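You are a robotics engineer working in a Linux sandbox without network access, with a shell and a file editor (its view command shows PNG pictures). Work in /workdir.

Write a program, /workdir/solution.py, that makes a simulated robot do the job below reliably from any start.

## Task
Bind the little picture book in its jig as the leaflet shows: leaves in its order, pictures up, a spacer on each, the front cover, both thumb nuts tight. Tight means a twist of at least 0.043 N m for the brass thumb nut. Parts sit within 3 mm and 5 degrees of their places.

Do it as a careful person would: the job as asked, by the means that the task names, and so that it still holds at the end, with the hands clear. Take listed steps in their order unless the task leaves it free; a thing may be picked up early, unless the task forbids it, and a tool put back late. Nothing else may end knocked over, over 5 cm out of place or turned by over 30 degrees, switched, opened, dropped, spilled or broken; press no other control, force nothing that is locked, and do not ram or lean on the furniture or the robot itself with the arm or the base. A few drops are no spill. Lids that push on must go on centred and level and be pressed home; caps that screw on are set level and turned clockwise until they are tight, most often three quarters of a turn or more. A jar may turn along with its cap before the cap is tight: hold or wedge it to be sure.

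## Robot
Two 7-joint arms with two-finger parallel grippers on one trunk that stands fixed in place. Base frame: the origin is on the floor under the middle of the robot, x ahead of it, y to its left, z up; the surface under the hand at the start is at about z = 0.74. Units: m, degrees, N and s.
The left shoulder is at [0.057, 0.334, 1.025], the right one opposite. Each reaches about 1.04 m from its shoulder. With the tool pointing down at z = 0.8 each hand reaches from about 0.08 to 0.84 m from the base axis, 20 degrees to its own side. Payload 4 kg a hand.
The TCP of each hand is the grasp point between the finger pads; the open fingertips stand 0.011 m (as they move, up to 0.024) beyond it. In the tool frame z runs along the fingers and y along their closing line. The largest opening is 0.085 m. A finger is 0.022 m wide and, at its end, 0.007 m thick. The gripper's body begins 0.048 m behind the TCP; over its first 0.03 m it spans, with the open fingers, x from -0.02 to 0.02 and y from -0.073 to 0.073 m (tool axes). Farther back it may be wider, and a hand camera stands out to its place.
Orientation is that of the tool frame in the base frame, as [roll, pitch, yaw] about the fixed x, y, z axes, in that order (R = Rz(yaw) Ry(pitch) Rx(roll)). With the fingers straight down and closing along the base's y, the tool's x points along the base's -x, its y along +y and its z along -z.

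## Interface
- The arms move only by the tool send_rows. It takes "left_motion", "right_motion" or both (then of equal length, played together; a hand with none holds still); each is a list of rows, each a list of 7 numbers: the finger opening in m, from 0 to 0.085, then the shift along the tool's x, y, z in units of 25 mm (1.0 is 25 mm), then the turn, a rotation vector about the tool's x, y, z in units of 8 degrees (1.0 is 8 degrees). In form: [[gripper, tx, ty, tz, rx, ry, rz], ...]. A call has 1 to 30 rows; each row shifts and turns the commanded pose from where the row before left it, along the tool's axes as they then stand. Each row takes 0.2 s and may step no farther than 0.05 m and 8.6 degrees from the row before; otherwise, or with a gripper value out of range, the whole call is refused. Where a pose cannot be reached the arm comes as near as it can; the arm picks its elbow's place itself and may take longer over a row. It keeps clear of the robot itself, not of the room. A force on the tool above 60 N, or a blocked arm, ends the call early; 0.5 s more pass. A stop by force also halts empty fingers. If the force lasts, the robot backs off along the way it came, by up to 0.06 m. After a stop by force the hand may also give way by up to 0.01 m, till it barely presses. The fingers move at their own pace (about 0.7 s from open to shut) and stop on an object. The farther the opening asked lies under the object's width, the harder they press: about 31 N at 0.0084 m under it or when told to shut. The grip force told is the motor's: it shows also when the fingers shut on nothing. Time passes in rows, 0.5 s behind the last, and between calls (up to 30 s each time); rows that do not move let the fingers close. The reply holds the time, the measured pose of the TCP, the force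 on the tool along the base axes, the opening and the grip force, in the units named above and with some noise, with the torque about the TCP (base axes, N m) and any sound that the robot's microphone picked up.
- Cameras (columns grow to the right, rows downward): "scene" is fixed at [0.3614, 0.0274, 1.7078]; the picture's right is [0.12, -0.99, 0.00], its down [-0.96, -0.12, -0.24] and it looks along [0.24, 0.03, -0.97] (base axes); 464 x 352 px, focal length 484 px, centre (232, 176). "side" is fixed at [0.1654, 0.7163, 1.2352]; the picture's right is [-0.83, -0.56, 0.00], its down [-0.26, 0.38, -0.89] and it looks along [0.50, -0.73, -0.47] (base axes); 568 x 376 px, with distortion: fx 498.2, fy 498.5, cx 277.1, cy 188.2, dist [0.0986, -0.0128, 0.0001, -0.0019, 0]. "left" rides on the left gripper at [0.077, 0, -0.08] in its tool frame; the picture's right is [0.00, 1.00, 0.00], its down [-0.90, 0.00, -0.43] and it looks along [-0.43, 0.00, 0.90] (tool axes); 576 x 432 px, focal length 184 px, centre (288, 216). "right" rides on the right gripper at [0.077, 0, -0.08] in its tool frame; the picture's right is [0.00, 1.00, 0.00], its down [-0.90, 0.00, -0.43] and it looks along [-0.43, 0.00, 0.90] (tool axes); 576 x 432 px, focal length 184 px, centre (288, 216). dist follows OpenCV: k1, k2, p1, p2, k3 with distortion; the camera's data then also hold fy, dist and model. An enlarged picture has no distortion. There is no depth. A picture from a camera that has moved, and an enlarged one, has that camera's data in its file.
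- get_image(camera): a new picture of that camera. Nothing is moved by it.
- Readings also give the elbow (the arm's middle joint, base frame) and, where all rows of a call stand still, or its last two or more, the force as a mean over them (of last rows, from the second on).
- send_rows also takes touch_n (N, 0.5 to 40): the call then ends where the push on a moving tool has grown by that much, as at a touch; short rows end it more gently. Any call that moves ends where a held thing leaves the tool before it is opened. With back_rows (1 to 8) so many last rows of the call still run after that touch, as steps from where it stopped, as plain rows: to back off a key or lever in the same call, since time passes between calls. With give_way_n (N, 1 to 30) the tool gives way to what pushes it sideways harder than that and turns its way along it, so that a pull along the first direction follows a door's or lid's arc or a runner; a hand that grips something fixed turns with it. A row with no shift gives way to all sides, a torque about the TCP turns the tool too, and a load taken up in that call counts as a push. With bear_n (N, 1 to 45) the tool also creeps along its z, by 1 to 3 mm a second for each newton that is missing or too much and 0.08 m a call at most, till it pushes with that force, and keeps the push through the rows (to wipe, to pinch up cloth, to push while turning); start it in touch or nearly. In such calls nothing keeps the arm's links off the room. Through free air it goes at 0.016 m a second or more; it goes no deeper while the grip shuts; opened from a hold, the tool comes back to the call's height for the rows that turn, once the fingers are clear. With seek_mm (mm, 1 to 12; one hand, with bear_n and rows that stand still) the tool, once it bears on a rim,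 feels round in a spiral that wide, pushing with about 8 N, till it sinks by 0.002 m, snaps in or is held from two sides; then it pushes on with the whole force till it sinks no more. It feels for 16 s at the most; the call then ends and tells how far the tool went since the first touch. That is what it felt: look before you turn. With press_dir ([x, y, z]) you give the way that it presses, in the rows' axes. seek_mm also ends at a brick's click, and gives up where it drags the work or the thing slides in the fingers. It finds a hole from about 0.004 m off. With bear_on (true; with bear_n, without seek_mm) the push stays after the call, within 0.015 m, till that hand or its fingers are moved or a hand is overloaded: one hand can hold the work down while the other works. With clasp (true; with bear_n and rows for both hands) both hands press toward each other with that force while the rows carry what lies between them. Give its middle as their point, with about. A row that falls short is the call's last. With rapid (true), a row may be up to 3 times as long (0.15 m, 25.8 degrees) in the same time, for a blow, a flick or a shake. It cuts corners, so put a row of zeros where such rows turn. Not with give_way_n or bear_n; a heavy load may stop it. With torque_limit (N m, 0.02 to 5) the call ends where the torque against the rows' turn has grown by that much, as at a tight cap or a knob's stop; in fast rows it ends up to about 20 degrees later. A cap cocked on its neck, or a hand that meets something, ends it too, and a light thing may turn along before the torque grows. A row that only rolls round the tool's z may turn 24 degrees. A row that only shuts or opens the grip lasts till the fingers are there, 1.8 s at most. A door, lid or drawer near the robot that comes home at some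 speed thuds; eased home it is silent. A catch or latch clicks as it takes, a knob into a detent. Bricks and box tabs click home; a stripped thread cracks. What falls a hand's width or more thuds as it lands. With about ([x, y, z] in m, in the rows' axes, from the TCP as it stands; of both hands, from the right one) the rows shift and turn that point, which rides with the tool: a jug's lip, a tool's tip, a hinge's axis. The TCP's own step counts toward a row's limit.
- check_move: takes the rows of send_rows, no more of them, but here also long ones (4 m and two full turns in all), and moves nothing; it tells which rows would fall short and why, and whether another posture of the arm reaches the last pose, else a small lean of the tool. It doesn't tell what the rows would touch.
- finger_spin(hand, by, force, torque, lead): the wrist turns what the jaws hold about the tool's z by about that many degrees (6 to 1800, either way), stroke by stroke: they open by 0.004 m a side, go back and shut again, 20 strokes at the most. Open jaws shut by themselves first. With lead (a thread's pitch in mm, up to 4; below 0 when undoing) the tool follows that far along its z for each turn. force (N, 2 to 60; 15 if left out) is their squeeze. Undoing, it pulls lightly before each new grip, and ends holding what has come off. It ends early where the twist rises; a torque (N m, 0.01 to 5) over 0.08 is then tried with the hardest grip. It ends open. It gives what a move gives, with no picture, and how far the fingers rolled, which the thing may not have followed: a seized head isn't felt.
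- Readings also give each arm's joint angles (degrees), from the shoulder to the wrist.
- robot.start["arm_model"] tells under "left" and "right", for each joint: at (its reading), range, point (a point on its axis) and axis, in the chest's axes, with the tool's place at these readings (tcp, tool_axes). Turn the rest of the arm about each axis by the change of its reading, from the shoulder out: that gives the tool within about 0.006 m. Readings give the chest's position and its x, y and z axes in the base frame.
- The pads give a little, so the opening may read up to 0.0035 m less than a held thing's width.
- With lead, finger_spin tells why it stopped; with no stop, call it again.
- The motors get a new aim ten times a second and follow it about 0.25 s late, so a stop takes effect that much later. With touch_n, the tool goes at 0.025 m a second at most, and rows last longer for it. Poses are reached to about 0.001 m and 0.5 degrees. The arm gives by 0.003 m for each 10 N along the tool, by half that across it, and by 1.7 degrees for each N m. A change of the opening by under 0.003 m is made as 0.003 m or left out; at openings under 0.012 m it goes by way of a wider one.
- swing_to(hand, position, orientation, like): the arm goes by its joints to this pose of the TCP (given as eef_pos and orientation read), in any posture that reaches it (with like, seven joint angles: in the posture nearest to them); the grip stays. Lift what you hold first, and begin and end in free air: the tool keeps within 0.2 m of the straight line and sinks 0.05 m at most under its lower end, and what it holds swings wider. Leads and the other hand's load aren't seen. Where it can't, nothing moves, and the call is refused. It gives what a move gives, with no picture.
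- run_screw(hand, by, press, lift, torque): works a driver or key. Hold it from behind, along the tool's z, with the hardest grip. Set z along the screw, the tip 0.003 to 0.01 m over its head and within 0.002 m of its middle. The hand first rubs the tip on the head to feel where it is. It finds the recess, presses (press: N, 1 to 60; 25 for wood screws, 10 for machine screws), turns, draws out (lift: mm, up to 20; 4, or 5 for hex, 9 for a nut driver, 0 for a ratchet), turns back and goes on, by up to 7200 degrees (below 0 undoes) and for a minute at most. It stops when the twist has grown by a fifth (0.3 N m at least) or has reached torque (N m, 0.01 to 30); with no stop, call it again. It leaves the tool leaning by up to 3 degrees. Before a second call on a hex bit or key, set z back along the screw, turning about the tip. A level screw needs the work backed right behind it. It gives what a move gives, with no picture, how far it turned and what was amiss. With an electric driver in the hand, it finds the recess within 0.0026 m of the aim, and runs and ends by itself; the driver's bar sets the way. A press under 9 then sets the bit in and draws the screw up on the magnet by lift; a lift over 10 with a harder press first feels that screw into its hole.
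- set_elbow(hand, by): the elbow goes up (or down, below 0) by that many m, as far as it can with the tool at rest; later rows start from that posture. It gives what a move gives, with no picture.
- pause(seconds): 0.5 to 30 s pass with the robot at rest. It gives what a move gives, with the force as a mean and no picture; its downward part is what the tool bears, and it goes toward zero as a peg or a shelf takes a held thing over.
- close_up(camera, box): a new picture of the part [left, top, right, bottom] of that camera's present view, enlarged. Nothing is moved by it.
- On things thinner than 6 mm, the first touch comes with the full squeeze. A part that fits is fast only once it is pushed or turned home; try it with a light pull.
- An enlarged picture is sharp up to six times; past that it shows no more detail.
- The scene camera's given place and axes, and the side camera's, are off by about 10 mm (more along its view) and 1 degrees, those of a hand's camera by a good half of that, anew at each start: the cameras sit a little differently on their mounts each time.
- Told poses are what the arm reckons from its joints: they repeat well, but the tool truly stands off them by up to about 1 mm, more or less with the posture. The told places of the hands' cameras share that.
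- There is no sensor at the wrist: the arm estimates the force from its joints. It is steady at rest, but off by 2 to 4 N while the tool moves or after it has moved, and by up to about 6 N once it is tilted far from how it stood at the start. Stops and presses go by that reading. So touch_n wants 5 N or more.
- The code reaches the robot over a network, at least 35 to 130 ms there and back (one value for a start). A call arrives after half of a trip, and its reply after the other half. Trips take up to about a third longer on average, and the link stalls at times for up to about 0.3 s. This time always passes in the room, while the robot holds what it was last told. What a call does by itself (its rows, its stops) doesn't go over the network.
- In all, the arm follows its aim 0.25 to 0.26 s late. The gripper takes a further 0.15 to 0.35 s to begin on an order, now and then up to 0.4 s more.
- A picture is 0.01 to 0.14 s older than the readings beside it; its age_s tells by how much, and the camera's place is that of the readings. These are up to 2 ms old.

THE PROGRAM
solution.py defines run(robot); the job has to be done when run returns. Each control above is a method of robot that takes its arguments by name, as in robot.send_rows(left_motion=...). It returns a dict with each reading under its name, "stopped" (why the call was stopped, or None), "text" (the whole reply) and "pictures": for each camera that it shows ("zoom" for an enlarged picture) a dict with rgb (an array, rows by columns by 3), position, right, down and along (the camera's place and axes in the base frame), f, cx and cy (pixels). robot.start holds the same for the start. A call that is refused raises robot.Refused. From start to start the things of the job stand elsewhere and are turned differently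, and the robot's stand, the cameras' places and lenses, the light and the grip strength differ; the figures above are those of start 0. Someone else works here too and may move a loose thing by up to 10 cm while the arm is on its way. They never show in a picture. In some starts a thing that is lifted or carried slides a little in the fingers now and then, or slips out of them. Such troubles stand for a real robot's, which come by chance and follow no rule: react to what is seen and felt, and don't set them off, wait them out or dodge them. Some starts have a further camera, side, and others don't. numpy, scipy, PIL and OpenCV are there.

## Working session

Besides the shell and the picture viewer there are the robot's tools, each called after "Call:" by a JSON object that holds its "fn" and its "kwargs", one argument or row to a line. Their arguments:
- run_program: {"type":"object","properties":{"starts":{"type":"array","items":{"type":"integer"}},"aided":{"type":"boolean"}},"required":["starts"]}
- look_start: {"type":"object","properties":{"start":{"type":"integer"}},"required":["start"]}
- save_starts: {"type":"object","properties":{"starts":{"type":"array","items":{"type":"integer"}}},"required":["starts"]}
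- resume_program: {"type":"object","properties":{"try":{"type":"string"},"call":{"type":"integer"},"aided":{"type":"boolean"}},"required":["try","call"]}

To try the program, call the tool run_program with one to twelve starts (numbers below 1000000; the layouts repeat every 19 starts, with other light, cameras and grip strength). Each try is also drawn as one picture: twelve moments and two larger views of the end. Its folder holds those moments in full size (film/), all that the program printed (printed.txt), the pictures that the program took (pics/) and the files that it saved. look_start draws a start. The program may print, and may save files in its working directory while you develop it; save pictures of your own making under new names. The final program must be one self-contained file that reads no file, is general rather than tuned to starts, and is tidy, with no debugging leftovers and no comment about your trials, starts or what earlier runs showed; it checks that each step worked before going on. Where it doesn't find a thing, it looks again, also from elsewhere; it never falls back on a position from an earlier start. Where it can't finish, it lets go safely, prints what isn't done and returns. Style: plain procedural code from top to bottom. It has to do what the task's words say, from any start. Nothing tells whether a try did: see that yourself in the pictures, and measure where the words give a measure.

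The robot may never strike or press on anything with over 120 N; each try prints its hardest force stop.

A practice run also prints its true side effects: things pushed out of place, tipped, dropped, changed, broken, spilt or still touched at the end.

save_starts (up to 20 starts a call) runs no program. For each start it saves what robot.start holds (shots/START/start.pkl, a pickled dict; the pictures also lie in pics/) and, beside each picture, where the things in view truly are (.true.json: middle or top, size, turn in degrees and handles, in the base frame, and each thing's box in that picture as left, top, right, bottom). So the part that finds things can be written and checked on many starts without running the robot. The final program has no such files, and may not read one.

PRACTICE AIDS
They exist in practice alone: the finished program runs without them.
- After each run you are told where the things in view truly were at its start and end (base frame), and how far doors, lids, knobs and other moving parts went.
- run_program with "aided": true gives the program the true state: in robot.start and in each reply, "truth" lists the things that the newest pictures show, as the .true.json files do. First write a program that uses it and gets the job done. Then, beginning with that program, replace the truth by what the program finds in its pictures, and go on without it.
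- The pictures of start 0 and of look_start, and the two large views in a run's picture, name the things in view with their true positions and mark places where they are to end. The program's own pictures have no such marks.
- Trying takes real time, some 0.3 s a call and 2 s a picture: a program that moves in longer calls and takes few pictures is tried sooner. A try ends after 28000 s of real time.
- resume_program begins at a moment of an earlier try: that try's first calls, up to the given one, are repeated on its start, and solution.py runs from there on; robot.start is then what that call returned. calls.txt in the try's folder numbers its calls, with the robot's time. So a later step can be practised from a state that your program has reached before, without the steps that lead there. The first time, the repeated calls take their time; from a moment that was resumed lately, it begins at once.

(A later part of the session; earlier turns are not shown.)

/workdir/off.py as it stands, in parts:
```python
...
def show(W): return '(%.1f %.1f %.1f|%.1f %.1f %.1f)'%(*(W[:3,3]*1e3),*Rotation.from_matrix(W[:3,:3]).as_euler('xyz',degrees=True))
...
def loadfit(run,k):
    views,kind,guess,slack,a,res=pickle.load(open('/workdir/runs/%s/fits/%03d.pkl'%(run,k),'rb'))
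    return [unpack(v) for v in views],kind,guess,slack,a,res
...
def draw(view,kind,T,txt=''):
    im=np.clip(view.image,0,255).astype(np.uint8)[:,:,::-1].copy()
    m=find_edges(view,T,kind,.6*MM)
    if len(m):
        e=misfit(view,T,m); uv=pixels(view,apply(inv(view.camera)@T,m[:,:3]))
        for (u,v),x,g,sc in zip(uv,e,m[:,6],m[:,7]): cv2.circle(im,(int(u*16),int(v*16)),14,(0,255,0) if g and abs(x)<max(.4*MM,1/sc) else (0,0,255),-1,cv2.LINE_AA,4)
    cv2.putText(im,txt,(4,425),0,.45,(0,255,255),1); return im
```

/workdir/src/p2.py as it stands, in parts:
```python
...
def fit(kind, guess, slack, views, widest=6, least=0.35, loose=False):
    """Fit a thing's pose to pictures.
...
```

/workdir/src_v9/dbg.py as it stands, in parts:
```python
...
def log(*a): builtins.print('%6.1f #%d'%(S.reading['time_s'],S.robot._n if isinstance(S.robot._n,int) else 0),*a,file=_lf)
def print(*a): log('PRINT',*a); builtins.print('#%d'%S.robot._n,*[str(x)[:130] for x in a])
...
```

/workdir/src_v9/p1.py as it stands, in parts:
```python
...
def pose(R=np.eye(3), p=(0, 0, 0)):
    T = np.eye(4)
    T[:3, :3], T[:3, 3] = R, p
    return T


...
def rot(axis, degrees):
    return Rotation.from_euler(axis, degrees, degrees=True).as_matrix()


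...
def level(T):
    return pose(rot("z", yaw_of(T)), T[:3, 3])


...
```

```bash
cd /workdir && grep -v "  mv " runs/050_start166/log.txt | awk '{n=substr($2,2)+0; if(n>=300 && n<=560) print}' | cut -c1-190 | head -90
```

```text
 342.6 #301 fit118 pick_flat spacer q 1.00 n 125 (497.5 17.1 753.5|-0.0 0.4 99.2) d (-0.9 -0.9 -0.3|-0.0 0.3 -0.3)
 342.6 #301 TAKE pick_flat spacer left (497.5 17.1 753.5|-0.0 0.4 99.2) grip (-0.0 -0.0 17.3|180.0 0.0 180.0) w 56.0
 350.9 #308 fit119 in_hand spacer q 1.00 n 100 (497.4 17.6 774.7|-0.1 0.8 99.2) d (-0.2 0.1 0.9|-0.2 0.5 0.0)
 353.7 #310 PRINT Setback: the left hand was stopped: stopped in row 5 (left hand): the held thing left the tool; the commanded pose is now the measured one
 353.7 #310 STATE e310
 367.6 #318 fit120 measure_jig jig q 1.00 n 238 (609.2 38.4 761.8|0.0 0.0 90.2) d (1.4 0.3 0.3|0.0 0.0 0.3)
 378.5 #324 fit121 in_stack spacer q 0.00 n 0 (609.2 38.4 772.8|0.0 0.0 90.2) d (0.0 0.0 0.0|0.0 0.0 -0.0) jig: (0.0 0.0 11.0|0.0 0.0 -0.0)
 380.5 #327 wide327
 380.5 #328 fit122 spot spacer q 0.46 n 58 (499.4 62.3 752.7|-0.1 -0.0 99.3) d (-0.4 3.2 -1.1|-0.1 -0.0 3.3)
 380.5 #328 fit123 spot spacer q 0.45 n 57 (499.1 62.4 752.1|-0.9 -2.6 99.1) d (-0.3 3.4 -1.7|-0.9 -2.6 3.1)
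 380.5 #329 fit124 spot spacer q 0.92 n 114 (488.1 60.7 751.5|-0.2 -0.2 99.1) d (-0.0 -3.6 -2.3|-0.2 -0.2 -2.9)
 380.5 #330 fit125 spot spacer q 0.25 n 25 (403.5 264.9 754.4|0.1 -0.1 -0.1) d (-0.0 -0.6 0.6|0.1 -0.1 -0.1)
 380.5 #330 fit126 spot spacer q 0.27 n 28 (404.7 263.1 755.3|1.7 -3.1 -1.5) d (1.2 -2.4 1.5|1.7 -3.1 -1.5)
 380.5 #331 fit127 spot spacer q 0.36 n 46 (518.3 64.9 753.0|-0.0 0.0 177.7) d (2.2 -0.2 -0.8|-0.0 0.0 3.7)
 380.5 #331 fit128 spot spacer q 0.34 n 43 (519.2 65.1 755.6|-4.6 -1.6 176.0) d (1.3 -0.4 1.8|-4.6 -1.6 2.0)
 380.5 #332 fit129 spot spacer q 0.29 n 31 (403.0 -33.8 754.6|-0.0 0.0 -0.1) d (-0.5 0.7 0.8|-0.0 0.0 -0.1)
 380.5 #332 fit130 spot spacer q 0.28 n 30 (403.3 -33.5 755.4|-0.2 3.1 0.0) d (-0.2 1.0 1.6|-0.2 3.1 0.0)
 382.6 #334 wide334
 382.6 #335 fit131 spot spacer q 0.41 n 52 (500.2 61.8 755.1|0.2 0.1 99.2) d (4.3 9.4 -18.7|0.2 0.1 3.2)
 382.6 #335 fit132 spot spacer q 0.45 n 56 (501.4 61.3 757.8|1.0 6.9 99.6) d (3.7 8.2 -16.0|1.0 6.9 3.6)
 382.6 #336 fit133 spot spacer q 0.26 n 33 (482.8 58.2 759.4|-0.0 0.0 98.0) d (1.2 9.2 -14.4|-0.0 0.0 8.0)
 382.6 #336 fit134 spot spacer q 0.44 n 53 (483.3 57.5 761.4|-4.8 10.9 97.2) d (0.5 8.7 -12.4|-4.8 10.9 7.2)
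 382.6 #337 fit135 spot spacer q 0.27 n 26 (423.7 243.8 776.7|0.0 0.0 -0.1) d (2.2 -0.7 2.9|0.0 0.0 -0.1)
 382.6 #337 fit136 spot spacer q 0.26 n 26 (422.0 245.0 775.2|1.1 2.1 -1.0) d (0.5 0.5 1.4|1.1 2.1 -1.0)
 382.6 #338 fit137 spot spacer q 0.28 n 31 (420.2 -33.5 773.5|-0.0 -0.0 -0.1) d (-1.3 -0.5 -0.3|-0.0 -0.0 -0.1)
 382.6 #338 fit138 spot spacer q 0.29 n 32 (421.3 -33.5 773.8|-1.4 -4.8 1.3) d (-0.2 -0.5 -0.0|-1.4 -4.8 1.3)
 382.6 #339 fit139 spot spacer q 0.00 n 12 (526.5 66.0 773.8|0.0 0.0 114.0) d (0.0 0.0 0.0|0.0 0.0 -0.0)
 382.6 #339 fit140 spot spacer q 0.00 n 14 (526.5 66.0 773.8|0.0 0.0 114.0) d (0.0 0.0 0.0|0.0 0.0 -0.0)
 384.7 #341 wide341
 384.7 #342 fit141 spot spacer q 0.36 n 45 (517.1 57.6 793.3|-0.0 -0.0 99.1) d (0.8 1.9 -0.5|-0.0 -0.0 3.1)
 384.7 #342 fit142 spot spacer q 0.37 n 46 (518.4 57.4 795.9|-1.6 -0.4 98.8) d (0.5 0.6 2.1|-1.6 -0.4 2.8)
 384.7 #343 fit143 spot spacer q 0.27 n 26 (441.2 220.7 796.1|-0.0 0.1 -0.0) d (0.2 -1.3 2.3|-0.0 0.1 -0.0)
 384.7 #343 fit144 spot spacer q 0.29 n 28 (439.9 221.8 795.3|-0.0 3.4 -0.1) d (-1.1 -0.2 1.5|-0.0 3.4 -0.1)
 384.7 #344 fit145 spot spacer q 0.25 n 28 (438.7 -172.5 794.2|-0.0 -0.0 -0.1) d (-0.8 0.0 0.4|-0.0 -0.0 -0.1)
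 384.7 #344 fit146 spot spacer q 0.25 n 28 (438.9 -172.5 794.4|-0.1 -0.0 -0.0) d (-0.6 0.0 0.6|-0.1 -0.0 -0.0)
 384.7 #345 fit147 spot spacer q 0.28 n 31 (439.4 -30.0 794.6|-0.0 -0.0 -0.1) d (-0.1 -0.0 0.8|-0.0 -0.0 -0.1)
 384.7 #345 fit148 spot spacer q 0.29 n 32 (440.7 -29.9 796.0|-1.6 -0.3 1.3) d (1.2 0.1 2.2|-1.6 -0.3 1.3)
 384.7 #346 fit149 spot spacer q 0.33 n 40 (441.8 74.0 797.1|0.0 -0.0 -0.1) d (2.3 3.5 3.3|0.0 -0.0 -0.1)
 384.7 #346 fit150 spot spacer q 0.36 n 43 (443.6 73.3 797.7|3.2 -6.7 -3.4) d (4.1 2.8 3.9|3.2 -6.7 -3.4)
 388.2 #349 wide349
 388.2 #350 fit151 spot spacer q 0.38 n 47 (502.6 62.3 753.8|-0.0 0.0 99.3) d (-0.5 1.5 -0.0|-0.0 0.0 3.3)
 388.2 #350 fit152 spot spacer q 0.38 n 48 (501.3 62.0 753.0|4.0 2.8 99.1) d (-0.7 2.8 -0.8|4.0 2.8 3.1)
 388.2 #351 fit153 spot spacer q 0.87 n 106 (488.8 60.0 753.0|-0.0 -0.0 99.2) d (-0.6 -2.7 -0.8|-0.0 -0.0 -2.8)
 388.2 #351 fit154 spot spacer q 0.87 n 106 (488.8 60.0 753.0|-0.1 -0.1 99.2) d (-0.6 -2.8 -0.8|-0.1 -0.1 -2.8)
 388.2 #352 fit155 spot spacer q 0.26 n 32 (520.3 64.7 753.6|0.0 -0.0 177.8) d (1.6 1.4 -0.2|0.0 -0.0 3.8)
 388.2 #352 fit156 spot spacer q 0.17 n 21 (519.9 64.7 750.7|5.2 3.3 175.3) d (2.0 1.5 -3.1|5.2 3.3 1.3)
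 388.2 #353 fit157 spot spacer q 0.30 n 31 (406.0 266.7 754.5|0.0 0.0 -0.0) d (-0.5 -0.3 0.7|0.0 0.0 -0.0)
 388.2 #353 fit158 spot spacer q 0.31 n 32 (406.1 265.9 755.0|1.1 2.2 -1.2) d (-0.4 -1.1 1.2|1.1 2.2 -1.2)
 388.2 #354 fit159 spot spacer q 0.00 n 8 (652.5 588.0 753.8|0.0 0.0 144.0) d (-0.0 0.0 0.0|0.0 0.0 -0.0)
 388.2 #354 fit160 spot spacer q 0.00 n 13 (652.5 588.0 753.8|0.0 0.0 144.0) d (-0.0 0.0 0.0|0.0 0.0 -0.0)
 390.3 #356 wide356
 390.3 #357 fit161 spot spacer q 0.22 n 27 (509.0 63.7 764.3|0.2 0.0 97.5) d (-0.2 5.6 -9.5|0.2 0.0 1.5)
 390.3 #357 fit162 spot spacer q 0.40 n 49 (501.7 61.9 753.1|5.1 10.3 99.8) d (-1.2 13.0 -20.7|5.1 10.3 3.8)
 390.3 #358 fit163 spot spacer q 0.35 n 32 (659.8 550.2 776.8|-0.1 -0.0 166.1) d (-2.7 -0.5 3.0|-0.1 -0.0 4.1)
 390.3 #358 fit164 spot spacer q 0.40 n 34 (660.6 549.9 778.5|-4.6 1.9 163.4) d (-3.6 -0.6 4.7|-4.6 1.9 1.4)
 390.3 #359 fit165 spot spacer q 0.29 n 30 (427.0 249.2 774.2|0.0 0.0 -0.1) d (-0.5 0.2 0.4|0.0 0.0 -0.1)
 390.3 #359 fit166 spot spacer q 0.30 n 30 (427.0 249.0 774.3|0.1 0.6 -0.2) d (-0.5 -0.0 0.5|0.1 0.6 -0.2)
 390.3 #360 fit167 spot spacer q 0.26 n 31 (427.3 144.7 774.7|0.0 0.0 -0.1) d (-0.2 -0.8 0.9|0.0 0.0 -0.1)
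 390.3 #360 fit168 spot spacer q 0.27 n 32 (426.5 144.8 774.3|-0.4 1.9 0.3) d (-1.0 -0.7 0.5|-0.4 1.9 0.3)
 390.3 #361 fit169 spot spacer q 0.24 n 28 (426.9 229.5 774.2|-0.0 -0.0 -0.1) d (-0.6 0.0 0.4|-0.0 -0.0 -0.1)
 390.3 #361 fit170 spot spacer q 0.24 n 28 (427.0 229.5 774.3|-0.1 -0.0 -0.0) d (-0.5 0.0 0.5|-0.1 -0.0 -0.0)
 392.4 #363 wide363
 392.4 #364 fit171 spot spacer q 0.22 n 27 (524.1 68.9 794.4|-0.0 -0.0 107.3) d (1.1 3.8 0.6|-0.0 -0.0 -0.7)
 392.4 #364 fit172 spot spacer q 0.22 n 27 (526.2 69.3 797.4|-1.7 2.3 107.6) d (0.9 1.6 3.6|-1.7 2.3 -0.4)
 392.4 #365 fit173 spot spacer q 0.43 n 33 (661.0 510.0 795.8|-0.0 0.0 166.2) d (-1.9 -2.2 2.0|-0.0 0.0 4.2)
 392.4 #365 fit174 spot spacer q 0.51 n 34 (662.7 514.2 797.0|-4.3 -1.1 163.8) d (-2.3 -6.7 3.2|-4.3 -1.1 1.8)
 392.4 #366 fit175 spot spacer q 0.32 n 31 (448.9 232.9 794.8|0.0 0.0 -0.0) d (0.4 1.9 1.0|0.0 0.0 -0.0)
 392.4 #366 fit176 spot spacer q 0.30 n 30 (448.5 232.9 794.6|0.4 1.0 -0.4) d (0.0 1.9 0.8|0.4 1.0 -0.4)
 392.4 #367 fit177 spot spacer q 0.25 n 28 (447.0 -100.5 793.8|-0.0 0.0 -0.1) d (0.0 -0.0 -0.0|-0.0 0.0 -0.1)
 392.4 #367 fit178 spot spacer q 0.33 n 38 (444.8 -95.4 791.6|-0.3 -0.2 0.2) d (-2.2 5.1 -2.2|-0.3 -0.2 0.2)
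 392.4 #368 fit179 spot spacer q 0.28 n 29 (447.8 19.7 794.2|-0.0 -0.0 -0.1) d (-0.7 0.2 0.4|-0.0 -0.0 -0.1)
 392.4 #368 fit180 spot spacer q 0.30 n 29 (447.7 21.7 794.1|-0.1 -0.1 0.0) d (-0.8 2.2 0.3|-0.1 -0.1 0.0)
 396.2 #371 wide371
 396.2 #372 fit181 spot spacer q 0.86 n 107 (488.8 61.9 750.7|0.2 0.2 99.3) d (1.1 3.1 -3.1|0.2 0.2 -2.7)
 396.2 #372 fit182 spot spacer q 0.82 n 103 (488.3 62.5 749.6|1.8 0.9 100.2) d (1.8 3.4 -4.2|1.8 0.9 -1.8)
 396.2 #373 fit183 spot spacer q 0.30 n 38 (508.7 68.7 744.4|-0.0 0.1 98.9) d (4.4 0.4 -9.4|-0.0 0.1 -3.1)
 396.2 #373 fit184 spot spacer q 0.29 n 36 (509.5 67.0 748.1|3.5 3.9 101.4) d (2.5 -0.1 -5.7|3.5 3.9 -0.6)
 396.2 #374 fit185 spot spacer q 0.15 n 19 (529.2 72.3 752.4|0.0 0.1 2.1) d (2.8 0.0 -1.4|0.0 0.1 -3.9)
 396.2 #374 fit186 spot spacer q 0.15 n 19 (529.2 71.9 752.8|0.8 4.2 2.3) d (2.7 -0.4 -1.0|0.8 4.2 -3.7)
 396.2 #375 fit187 spot spacer q 0.39 n 48 (476.6 61.3 748.3|0.1 0.1 99.3) d (3.7 -3.4 -5.5|0.1 0.1 -2.7)
 396.2 #375 fit188 spot spacer q 0.40 n 49 (477.1 61.1 749.1|4.0 2.3 101.6) d (3.4 -3.9 -4.7|4.0 2.3 -0.4)
 396.2 #376 fit189 spot spacer q 0.29 n 34 (398.9 -76.9 752.1|-0.0 -0.0 -0.1) d (-1.6 1.1 -1.7|-0.0 -0.0 -0.1)
 396.2 #376 fit190 spot spacer q 0.29 n 34 (399.4 -76.9 752.7|-1.4 -0.7 0.9) d (-1.1 1.1 -1.1|-1.4 -0.7 0.9)
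 398.3 #378 wide378
 398.3 #379 fit191 spot spacer q 0.27 n 34 (505.2 52.9 771.1|0.0 -0.0 99.2) d (0.4 0.2 -2.7|0.0 -0.0 -2.8)
 398.3 #379 fit192 spot spacer q 0.45 n 54 (503.4 56.1 766.8|3.1 12.0 101.5) d (4.0 1.3 -7.0|3.1 12.0 -0.5)
 398.3 #380 fit193 spot spacer q 0.11 n 14 (529.0 59.7 775.3|0.0 -0.0 14.9) d (0.9 -0.5 1.5|0.0 -0.0 2.9)
 398.3 #380 fit194 spot spacer q 0.14 n 17 (527.6 63.2 768.2|2.2 -4.5 14.3) d (0.2 3.2 -5.6|2.2 -4.5 2.3)
 398.3 #381 fit195 spot spacer q 0.18 n 23 (486.3 52.5 767.6|-0.0 0.0 103.3) d (3.2 0.5 -6.2|-0.0 0.0 1.3)
 398.3 #381 fit196 spot spacer q 0.41 n 50 (484.9 54.4 764.4|3.8 10.5 102.0) d (5.3 1.5 -9.4|3.8 10.5 0.0)
```

```bash
cd /workdir && python3 - <<'E'
import cv2,numpy as np
ims=[cv2.imread('runs/050_start166/fits/%03d.jpg'%k) for k in (122,124,127,151,181,183)]
cv2.imwrite('v/a.png',np.vstack([np.hstack(ims[:3]),np.hstack(ims[3:])]))
E
```

```text
(no output)
```

View /workdir/v/a.png

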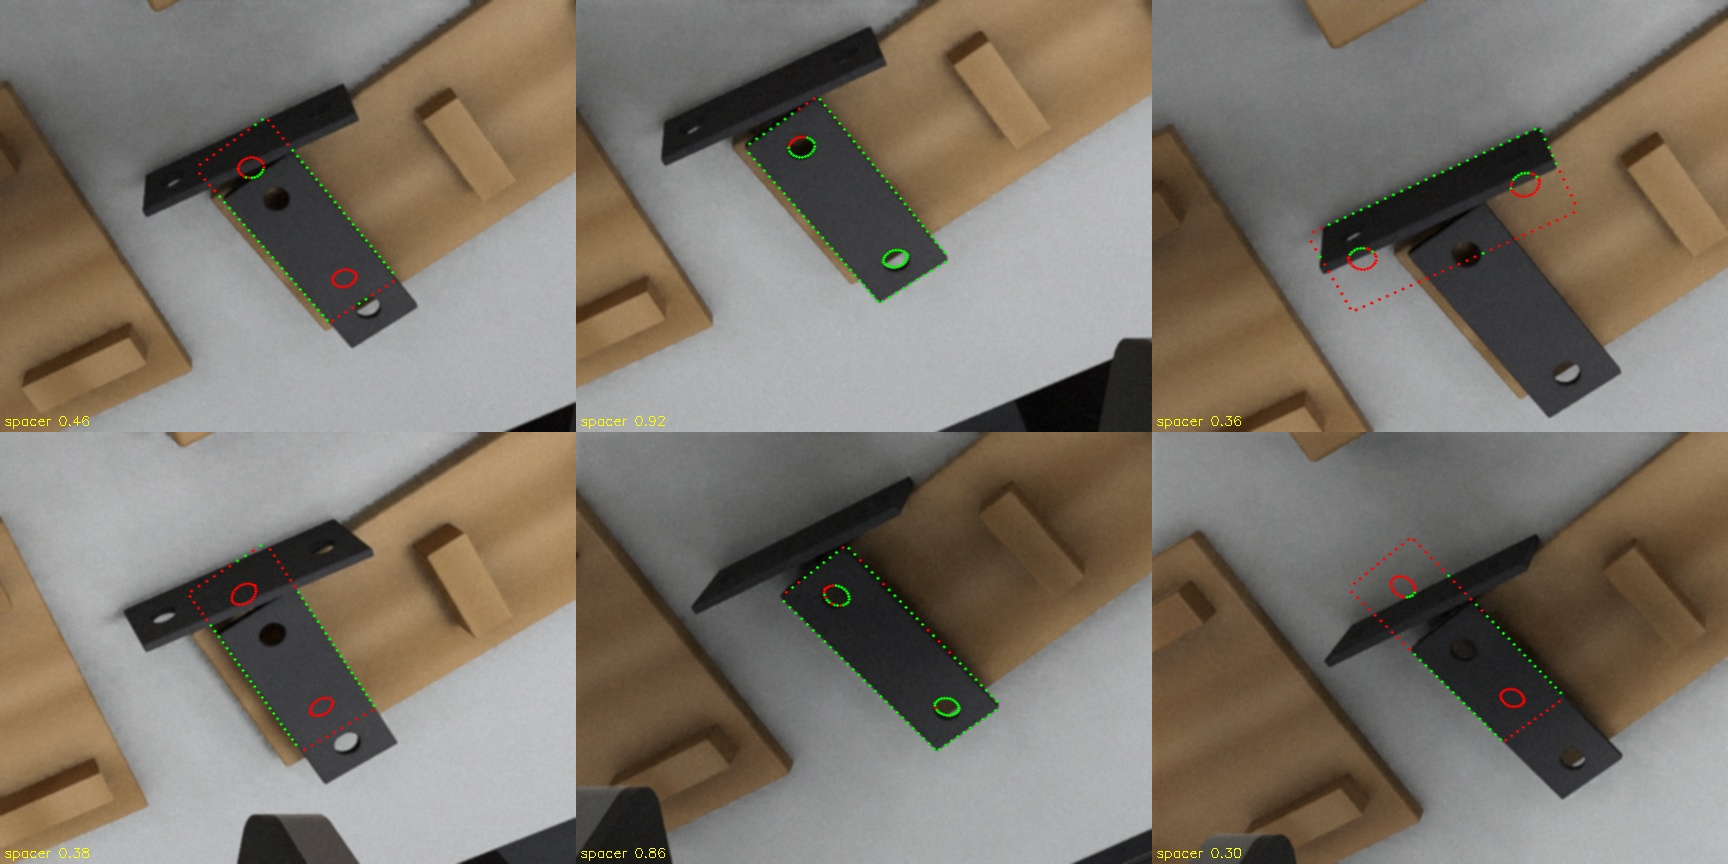

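```bash
cd /workdir && cat > t_steep.py <<'E'
exec(open('/workdir/off.py').read())
import re,time
run='050_start166'
ks=[]
for l in open('runs/%s/log.txt'%run):
    m=re.match(r'\s*\S+ #(\d+) fit(\d+) spot spacer q (\S+) n \d+ \((\S+) (\S+) ',l)
    if m and 310<int(m[1])<545 and abs(float(m[4])-522)<14 and abs(float(m[5])-65)<14: ks.append((int(m[1]),int(m[2])))
seen=set(); ims=[]
for n,k in ks:
    if n in seen: continue
    seen.add(n)
    views,kind,guess,slack,a,res=loadfit(run,k)
    out=[]
    t=time.time()
    for tip in (-55,55):
        r=fit(kind,level(guess)@pose(rot('y',tip)),(30,30,30,20,20,10),views,6,loose=True)
        out.append(r)
    r=max(out,key=lambda r:r.quality)
    print(n,k,show(guess),['%.2f'%o.quality for o in out],show(r.pose),'%.2f'%(time.time()-t))
    ims.append(draw(views[0],kind,r.pose,'%d %.2f'%(k,r.quality)))
ims=ims[:9]
while len(ims)%3: ims.append(0*ims[0])
cv2.imwrite('v/a.png',np.vstack([np.hstack(ims[i:i+3]) for i in range(0,len(ims),3)]))
E
python3 t_steep.py
```

```text
331 127 (520.5 64.5 753.8|0.0 0.0 174.0) ['0.29', '0.61'] (524.9 64.7 760.3|-3.4 60.5 174.1) 0.04
339 139 (526.5 66.0 773.8|0.0 0.0 114.0) ['0.17', '0.21'] (523.0 66.4 775.0|14.2 60.7 114.1) 0.05
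342 141 (519.0 57.0 793.8|0.0 0.0 96.0) ['0.48', '0.30'] (519.3 55.6 798.3|5.4 -56.5 95.4) 0.04
352 155 (522.0 66.0 753.8|0.0 0.0 174.0) ['0.21', '0.54'] (525.8 64.5 761.0|3.8 50.7 -177.9) 0.04
357 161 (514.5 64.5 773.8|0.0 0.0 96.0) ['0.43', '0.42'] (518.2 66.8 784.6|2.5 -34.0 97.7) 0.04
364 171 (528.0 69.0 793.8|0.0 0.0 108.0) ['0.42', '0.43'] (524.6 67.5 795.5|5.9 45.1 103.0) 0.04
373 183 (510.0 64.5 753.8|0.0 0.0 102.0) ['0.31', '0.36'] (503.7 66.2 759.4|1.8 48.8 101.2) 0.05
374 185 (526.5 72.0 753.8|0.0 0.0 6.0) ['0.64', '0.12'] (526.4 64.6 761.1|-3.3 -63.2 1.0) 0.04
380 193 (528.0 60.0 773.8|0.0 0.0 12.0) ['0.55', '0.12'] (530.0 54.5 776.7|-7.0 -64.5 4.9) 0.04
387 204 (532.5 48.0 793.8|0.0 0.0 12.0) ['0.61', '0.13'] (536.2 41.6 803.8|-8.2 -66.9 6.1) 0.04
433 261 (519.0 75.0 793.8|0.0 0.0 96.0) ['0.32', '0.50'] (518.5 73.3 798.1|9.1 51.5 105.2) 0.04
444 275 (507.0 64.5 753.8|0.0 0.0 102.0) ['0.19', '0.00'] (507.8 67.9 749.3|1.9 -53.9 99.3) 0.02
468 308 (511.5 63.0 753.8|0.0 0.0 90.0) ['0.31', '0.00'] (509.3 67.3 751.1|5.6 -57.1 96.7) 0.02
497 346 (517.5 81.0 773.8|0.0 0.0 108.0) ['0.00', '0.14'] (510.4 74.9 771.4|-2.3 54.1 104.7) 0.02
513 368 (522.0 64.5 753.8|0.0 0.0 174.0) ['0.24', '0.55'] (525.6 65.1 760.4|2.6 51.6 -179.2) 0.04
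516 370 (514.5 61.5 773.8|0.0 0.0 96.0) ['0.39', '0.23'] (519.3 61.8 781.4|0.8 -39.6 98.8) 0.04
523 380 (526.5 61.5 793.8|0.0 0.0 96.0) ['0.40', '0.28'] (527.5 60.5 799.1|2.0 -46.6 98.1) 0.04
```

View /workdir/v/a.png

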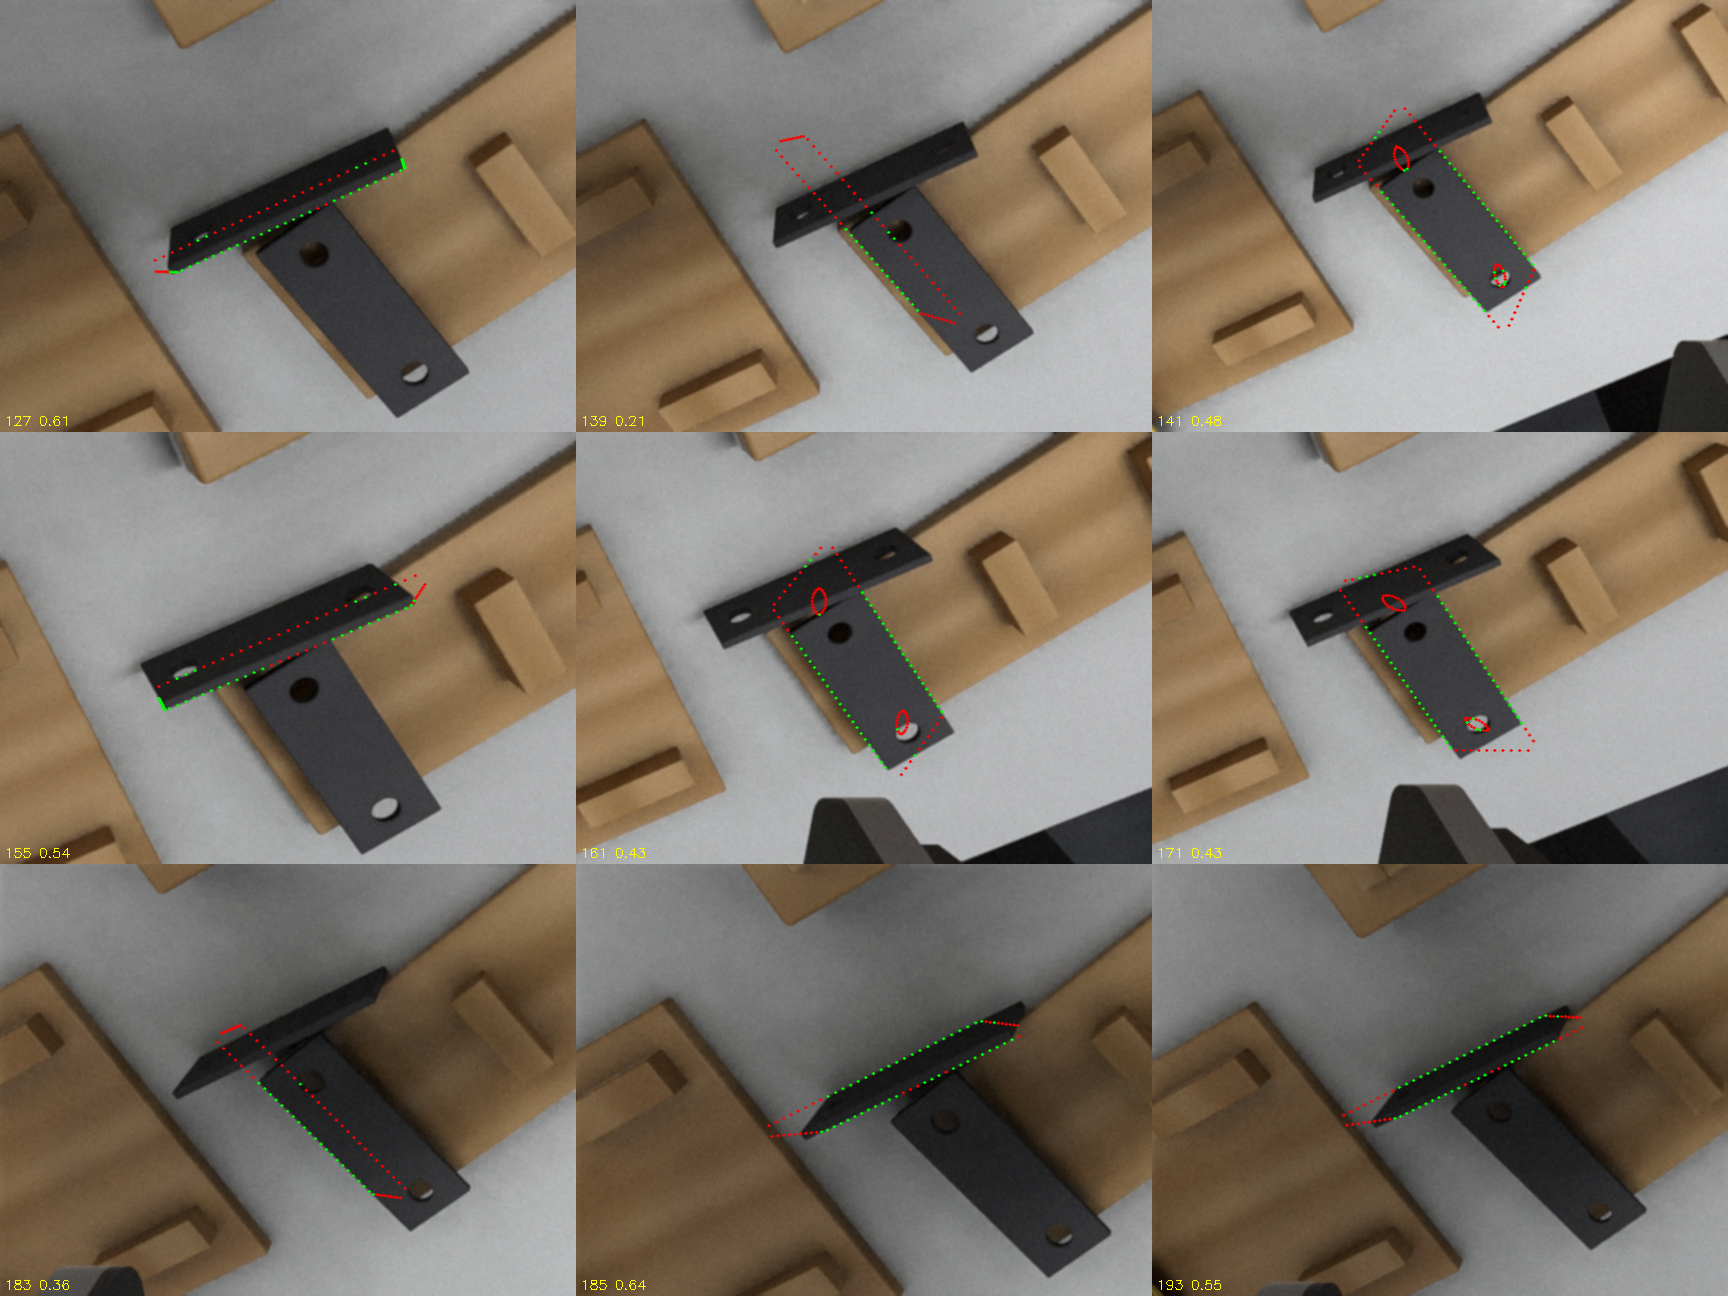

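```bash
cd /workdir && cat > t_steep.py <<'E'
exec(open('/workdir/off.py').read())
run='050_start166'
ims=[]
for k in (127,155,185,193,204,368):
    views,kind,guess,slack,a,res=loadfit(run,k)
    out=[]
    tips=(-120,-90,-70,-40,40,70,90,120)
    for tip in tips:
        r=fit(kind,level(guess)@pose(rot('y',tip)),(30,30,30,20,20,10),views,6,loose=True)
        out.append(r)
    r=max(out,key=lambda r:r.quality)
    print(k,show(guess),['%.2f'%o.quality for o in out],show(r.pose),r.pose[:3,2],views[0].camera[:3,3])
    ims.append(draw(views[0],kind,r.pose,'%d %.2f'%(k,r.quality)))
cv2.imwrite('v/a.png',np.vstack([np.hstack(ims[i:i+3]) for i in range(0,len(ims),3)]))
E
python3 t_steep.py
```

```text
127 (520.5 64.5 753.8|0.0 0.0 174.0) ['0.61', '0.87', '0.85', '0.38', '0.74', '0.34', '0.53', '0.46'] (521.0 64.9 749.0|-149.8 -89.5 -32.6) [ 1.   -0.04 -0.01] [0.62 0.03 0.98]
155 (522.0 66.0 753.8|0.0 0.0 174.0) ['0.37', '0.82', '0.89', '0.26', '0.73', '0.43', '0.95', '0.50'] (526.6 64.8 753.8|-161.7 85.6 15.2) [-1.    0.05 -0.07] [0.65 0.1  0.98]
185 (526.5 72.0 753.8|0.0 0.0 6.0) ['0.66', '0.68', '0.66', '0.14', '0.10', '0.11', '0.84', '0.36'] (521.5 65.5 748.7|-157.6 89.7 -159.9) [ 1.   -0.04 -0.  ] [ 0.58 -0.04  0.98]
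193 (528.0 60.0 773.8|0.0 0.0 12.0) ['0.13', '0.72', '0.58', '0.18', '0.11', '0.17', '0.89', '0.33'] (523.0 62.4 755.4|-109.5 87.0 -111.2) [ 1.   -0.03 -0.02] [ 0.58 -0.04  0.98]
204 (532.5 48.0 793.8|0.0 0.0 12.0) ['0.17', '0.67', '0.58', '0.17', '0.12', '0.25', '0.67', '0.32'] (533.0 47.6 788.7|-145.3 -80.4 144.8) [-0.99  0.   -0.14] [ 0.58 -0.04  0.98]
368 (522.0 64.5 753.8|0.0 0.0 174.0) ['0.00', '0.81', '0.84', '0.27', '0.73', '0.53', '0.99', '0.53'] (524.7 64.9 750.2|177.5 85.0 -4.6) [-1.    0.04 -0.09] [0.69 0.05 1.06]
```

View /workdir/v/a.png

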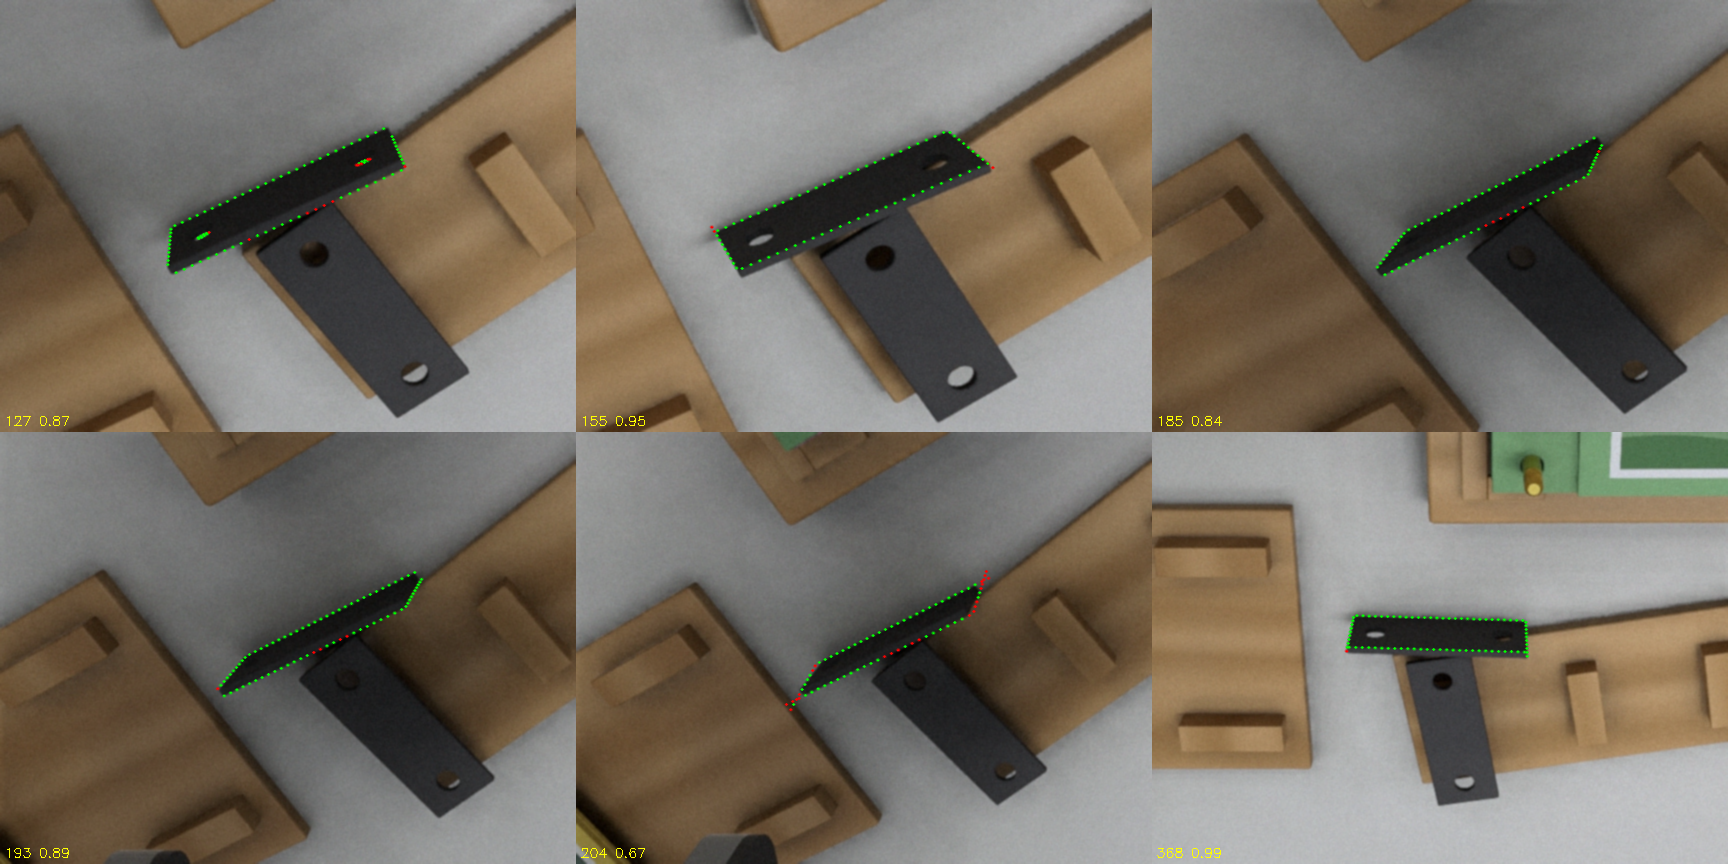

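```bash
cd /workdir && grep -E "PRINT|TAKE|EXAMINED|RELEASE|COAX|STEP" runs/050_start166/log.txt | awk '{n=substr($2,2)+0; if(n>=540) print}' | cut -c1-200 | head -70
```

```text
 493.4 #540 TAKE pick_flat spacer left (490.4 60.2 753.4|0.0 0.5 99.1) grip (-0.0 -0.0 17.3|180.0 0.0 180.0) w 56.0
 498.1 #544 PRINT Setback: the fingers cannot get down beside the spacer
 534.7 #574 EXAMINED spacer ('(490.3 60.0 753.7|0.1 0.0 99.2)', 'axis', array([0., 0., 1.]))
 539.7 #576 TAKE fetch_home spacer left (490.3 60.0 753.7|0.1 0.0 99.2) grip (0.0 7.0 21.9|180.0 0.0 -90.0) w 21.0
 547.6 #584 PRINT Setback: the left hand was stopped: stopped in row 1 (left hand): the held thing left the tool; the commanded pose is now the measured one
 585.6 #613 EXAMINED spacer ('(492.8 37.3 745.9|-0.1 0.5 97.0)', 'axis', array([-0.  ,  0.01,  1.  ]))
 589.5 #615 TAKE fetch_home spacer left (492.8 37.3 745.9|-0.1 0.5 97.0) grip (5.2 0.0 15.8|180.0 -15.0 180.0) w 56.0
 600.5 #625 RELEASE spacer (489.3 60.8 753.7|0.0 0.2 99.6) slant 0
 626.4 #641 TAKE pick_flat spacer left (489.3 61.3 753.4|0.0 0.5 99.7) grip (-0.0 -0.0 17.3|180.0 0.0 180.0) w 56.0
 645.6 #660 RELEASE spacer (608.8 37.8 776.5|-0.0 -0.2 90.0) slant 0
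 648.3 #664 STEP yellow 13.5
 652.4 #667 TAKE pick_flat yellow left (470.0 213.6 754.1|0.0 0.1 179.5) grip (-24.0 -0.0 17.3|180.0 0.0 180.0) w 56.0
 675.8 #691 RELEASE yellow (609.9 36.7 778.9|-0.0 0.0 89.9) slant 0
 678.5 #695 STEP spacer 15.5
 727.4 #724 EXAMINED spacer ('(532.2 63.1 740.3|0.1 -1.3 -1.4)', 'axis', array([-0.02, -0.  ,  1.  ]))
 733.7 #726 TAKE fetch_home spacer left (532.2 63.1 740.3|0.1 -1.3 -1.4) grip (9.9 -0.0 17.5|180.0 0.0 180.0) w 56.0
 749.4 #736 RELEASE spacer (533.2 62.0 744.8|0.2 0.2 178.3) slant 0
 775.3 #752 TAKE pick_flat spacer left (532.5 62.1 739.6|0.0 0.3 178.2) grip (-0.0 -0.0 17.3|180.0 0.0 180.0) w 56.0
 779.9 #756 PRINT Setback: the fingers cannot get down beside the spacer
 817.6 #785 EXAMINED spacer ('(532.6 62.1 740.4|0.1 -2.0 -1.7)', 'axis', array([-0.04, -0.  ,  1.  ]))
 823.8 #787 TAKE fetch_home spacer left (532.6 62.1 740.4|0.1 -2.0 -1.7) grip (9.8 -0.0 17.5|180.0 0.0 180.0) w 56.0
 829.1 #791 PRINT Setback: the fingers missed the spacer
 867.3 #820 EXAMINED spacer ('(533.1 64.6 740.3|-0.0 -1.6 -1.6)', 'axis', array([-0.03,  0.  ,  1.  ]))
 870.8 #822 TAKE fetch_home spacer left (533.1 64.6 740.3|-0.0 -1.6 -1.6) grip (6.7 0.0 19.8|180.0 20.0 0.0) w 56.0
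 878.3 #829 PRINT Setback: the left hand was stopped: stopped in row 2 (left hand): the held thing left the tool; the commanded pose is now the measured one
 914.9 #856 EXAMINED spacer ('(529.3 70.0 740.8|-0.1 -4.0 7.8)', 'axis', array([-0.07, -0.01,  1.  ]))
 918.9 #858 TAKE fetch_home spacer left (529.3 70.0 740.8|-0.1 -4.0 7.8) grip (-1.7 0.0 19.6|180.0 25.0 0.0) w 56.0
 934.5 #868 RELEASE spacer (532.1 63.1 739.5|0.0 0.1 178.5) slant 0
 962.9 #884 TAKE pick_flat spacer left (531.2 63.0 739.5|0.1 0.3 178.3) grip (-0.0 -0.0 17.3|180.0 0.0 180.0) w 56.0
 967.5 #888 PRINT Setback: the fingers cannot get down beside the spacer
1007.4 #918 EXAMINED spacer ('(531.2 62.7 740.1|-0.1 0.1 -1.6)', 'axis', array([0., 0., 1.]))
1010.7 #920 TAKE fetch_home spacer left (531.2 62.7 740.1|-0.1 0.1 -1.6) grip (8.3 0.0 18.4|180.0 -5.0 0.0) w 56.0
1015.9 #924 PRINT Setback: the fingers missed the spacer
1055.0 #953 EXAMINED spacer ('(531.8 64.6 740.2|-0.1 -0.6 -1.2)', 'axis', array([-0.01,  0.  ,  1.  ]))
1061.0 #955 TAKE fetch_home spacer left (531.8 64.6 740.2|-0.1 -0.6 -1.2) grip (10.0 0.0 17.5|180.0 0.0 180.0) w 56.0
1076.7 #965 RELEASE spacer (531.5 62.7 744.9|-0.1 0.0 178.6) slant 0
1104.9 #982 TAKE pick_flat spacer left (531.7 63.0 739.6|0.1 0.3 178.5) grip (-0.0 -0.0 17.3|180.0 0.0 180.0) w 56.0
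1109.6 #986 PRINT Setback: the fingers cannot get down beside the spacer
1145.9 #1015 EXAMINED spacer ('(531.3 62.7 740.5|-0.2 -2.0 -1.5)', 'axis', array([-0.03,  0.  ,  1.  ]))
1152.2 #1017 TAKE fetch_home spacer left (531.3 62.7 740.5|-0.2 -2.0 -1.5) grip (9.8 0.0 17.5|180.0 0.0 180.0) w 56.0
1157.4 #1021 PRINT Setback: the fingers missed the spacer
1195.1 #1050 EXAMINED spacer ('(532.0 59.9 740.5|-0.0 2.0 177.8)', 'axis', array([-0.03,  0.  ,  1.  ]))
1198.6 #1052 TAKE fetch_home spacer left (532.0 59.9 740.5|-0.0 2.0 177.8) grip (-6.7 0.0 19.3|180.0 20.0 180.0) w 56.0
1207.4 #1060 PRINT Setback: the left hand was stopped: stopped in row 3 (left hand): the held thing left the tool; the commanded pose is now the measured one
1243.5 #1087 EXAMINED spacer ('(525.5 53.0 743.9|5.0 -6.6 165.3)', 'axis', array([0.13, 0.06, 0.99]))
1248.7 #1089 TAKE fetch_home spacer left (525.5 53.0 743.9|5.0 -6.6 165.3) grip (-0.2 15.7 21.9|180.0 -5.0 -90.0) w 21.0
1253.4 #1093 PRINT Setback: the fingers missed the spacer
1290.5 #1122 EXAMINED spacer ('(527.9 52.9 744.2|5.2 -8.8 167.1)', 'axis', array([0.17, 0.05, 0.98]))
1301.4 #1126 TAKE fetch_home spacer right (527.9 52.9 744.2|5.2 -8.8 167.1) grip (-0.3 19.1 23.2|180.0 -30.0 -90.0) w 21.0
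1313.9 #1136 RELEASE spacer (532.1 63.1 745.3|10.0 0.4 178.2) slant 10
1332.5 #1149 TAKE pick_flat spacer left (533.5 61.2 739.5|0.0 0.4 178.9) grip (-0.0 -0.0 17.3|180.0 0.0 180.0) w 56.0
1338.8 #1154 PRINT Setback: the fingers missed the spacer
1378.5 #1184 EXAMINED spacer ('(534.0 62.8 740.4|-0.2 -0.1 -0.8)', 'axis', array([-0.,  0.,  1.]))
1384.5 #1186 TAKE fetch_home spacer left (534.0 62.8 740.4|-0.2 -0.1 -0.8) grip (10.0 0.0 17.5|180.0 0.0 180.0) w 56.0
1400.0 #1196 RELEASE spacer (533.3 63.0 745.0|0.2 0.2 178.7) slant 0
1426.7 #1212 TAKE pick_flat spacer left (531.7 62.9 739.7|0.0 0.3 178.2) grip (-0.0 -0.0 17.3|180.0 0.0 180.0) w 56.0
1448.6 #1233 RELEASE spacer (609.5 37.2 778.7|0.0 0.4 89.9) slant 0
1452.3 #1237 STEP cover 18.0
1462.4 #1242 TAKE pick_flat cover right (538.8 -159.2 754.0|-0.2 -0.0 -166.8) grip (-24.0 -0.0 17.3|180.0 0.0 180.0) w 56.0
1477.6 #1257 RELEASE cover (609.4 37.6 781.2|-0.6 -0.4 90.1) slant 1
1480.7 #1261 STEP -20.0
1490.5 #1270 TAKE pick_nut nut right (459.8 -162.2 740.1|0.0 -0.0 -0.0) grip (-0.0 0.0 26.9|180.0 0.0 45.0) w 13.6
1770.3 #1344 STEP 20.0
1786.9 #1356 TAKE pick_nut nut right (500.9 -256.1 740.1|0.0 -0.0 -0.0) grip (-0.0 0.0 26.9|180.0 0.0 45.0) w 13.6
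2079.5 #1439 PRINT The book is bound and both thumb nuts are tight.
```

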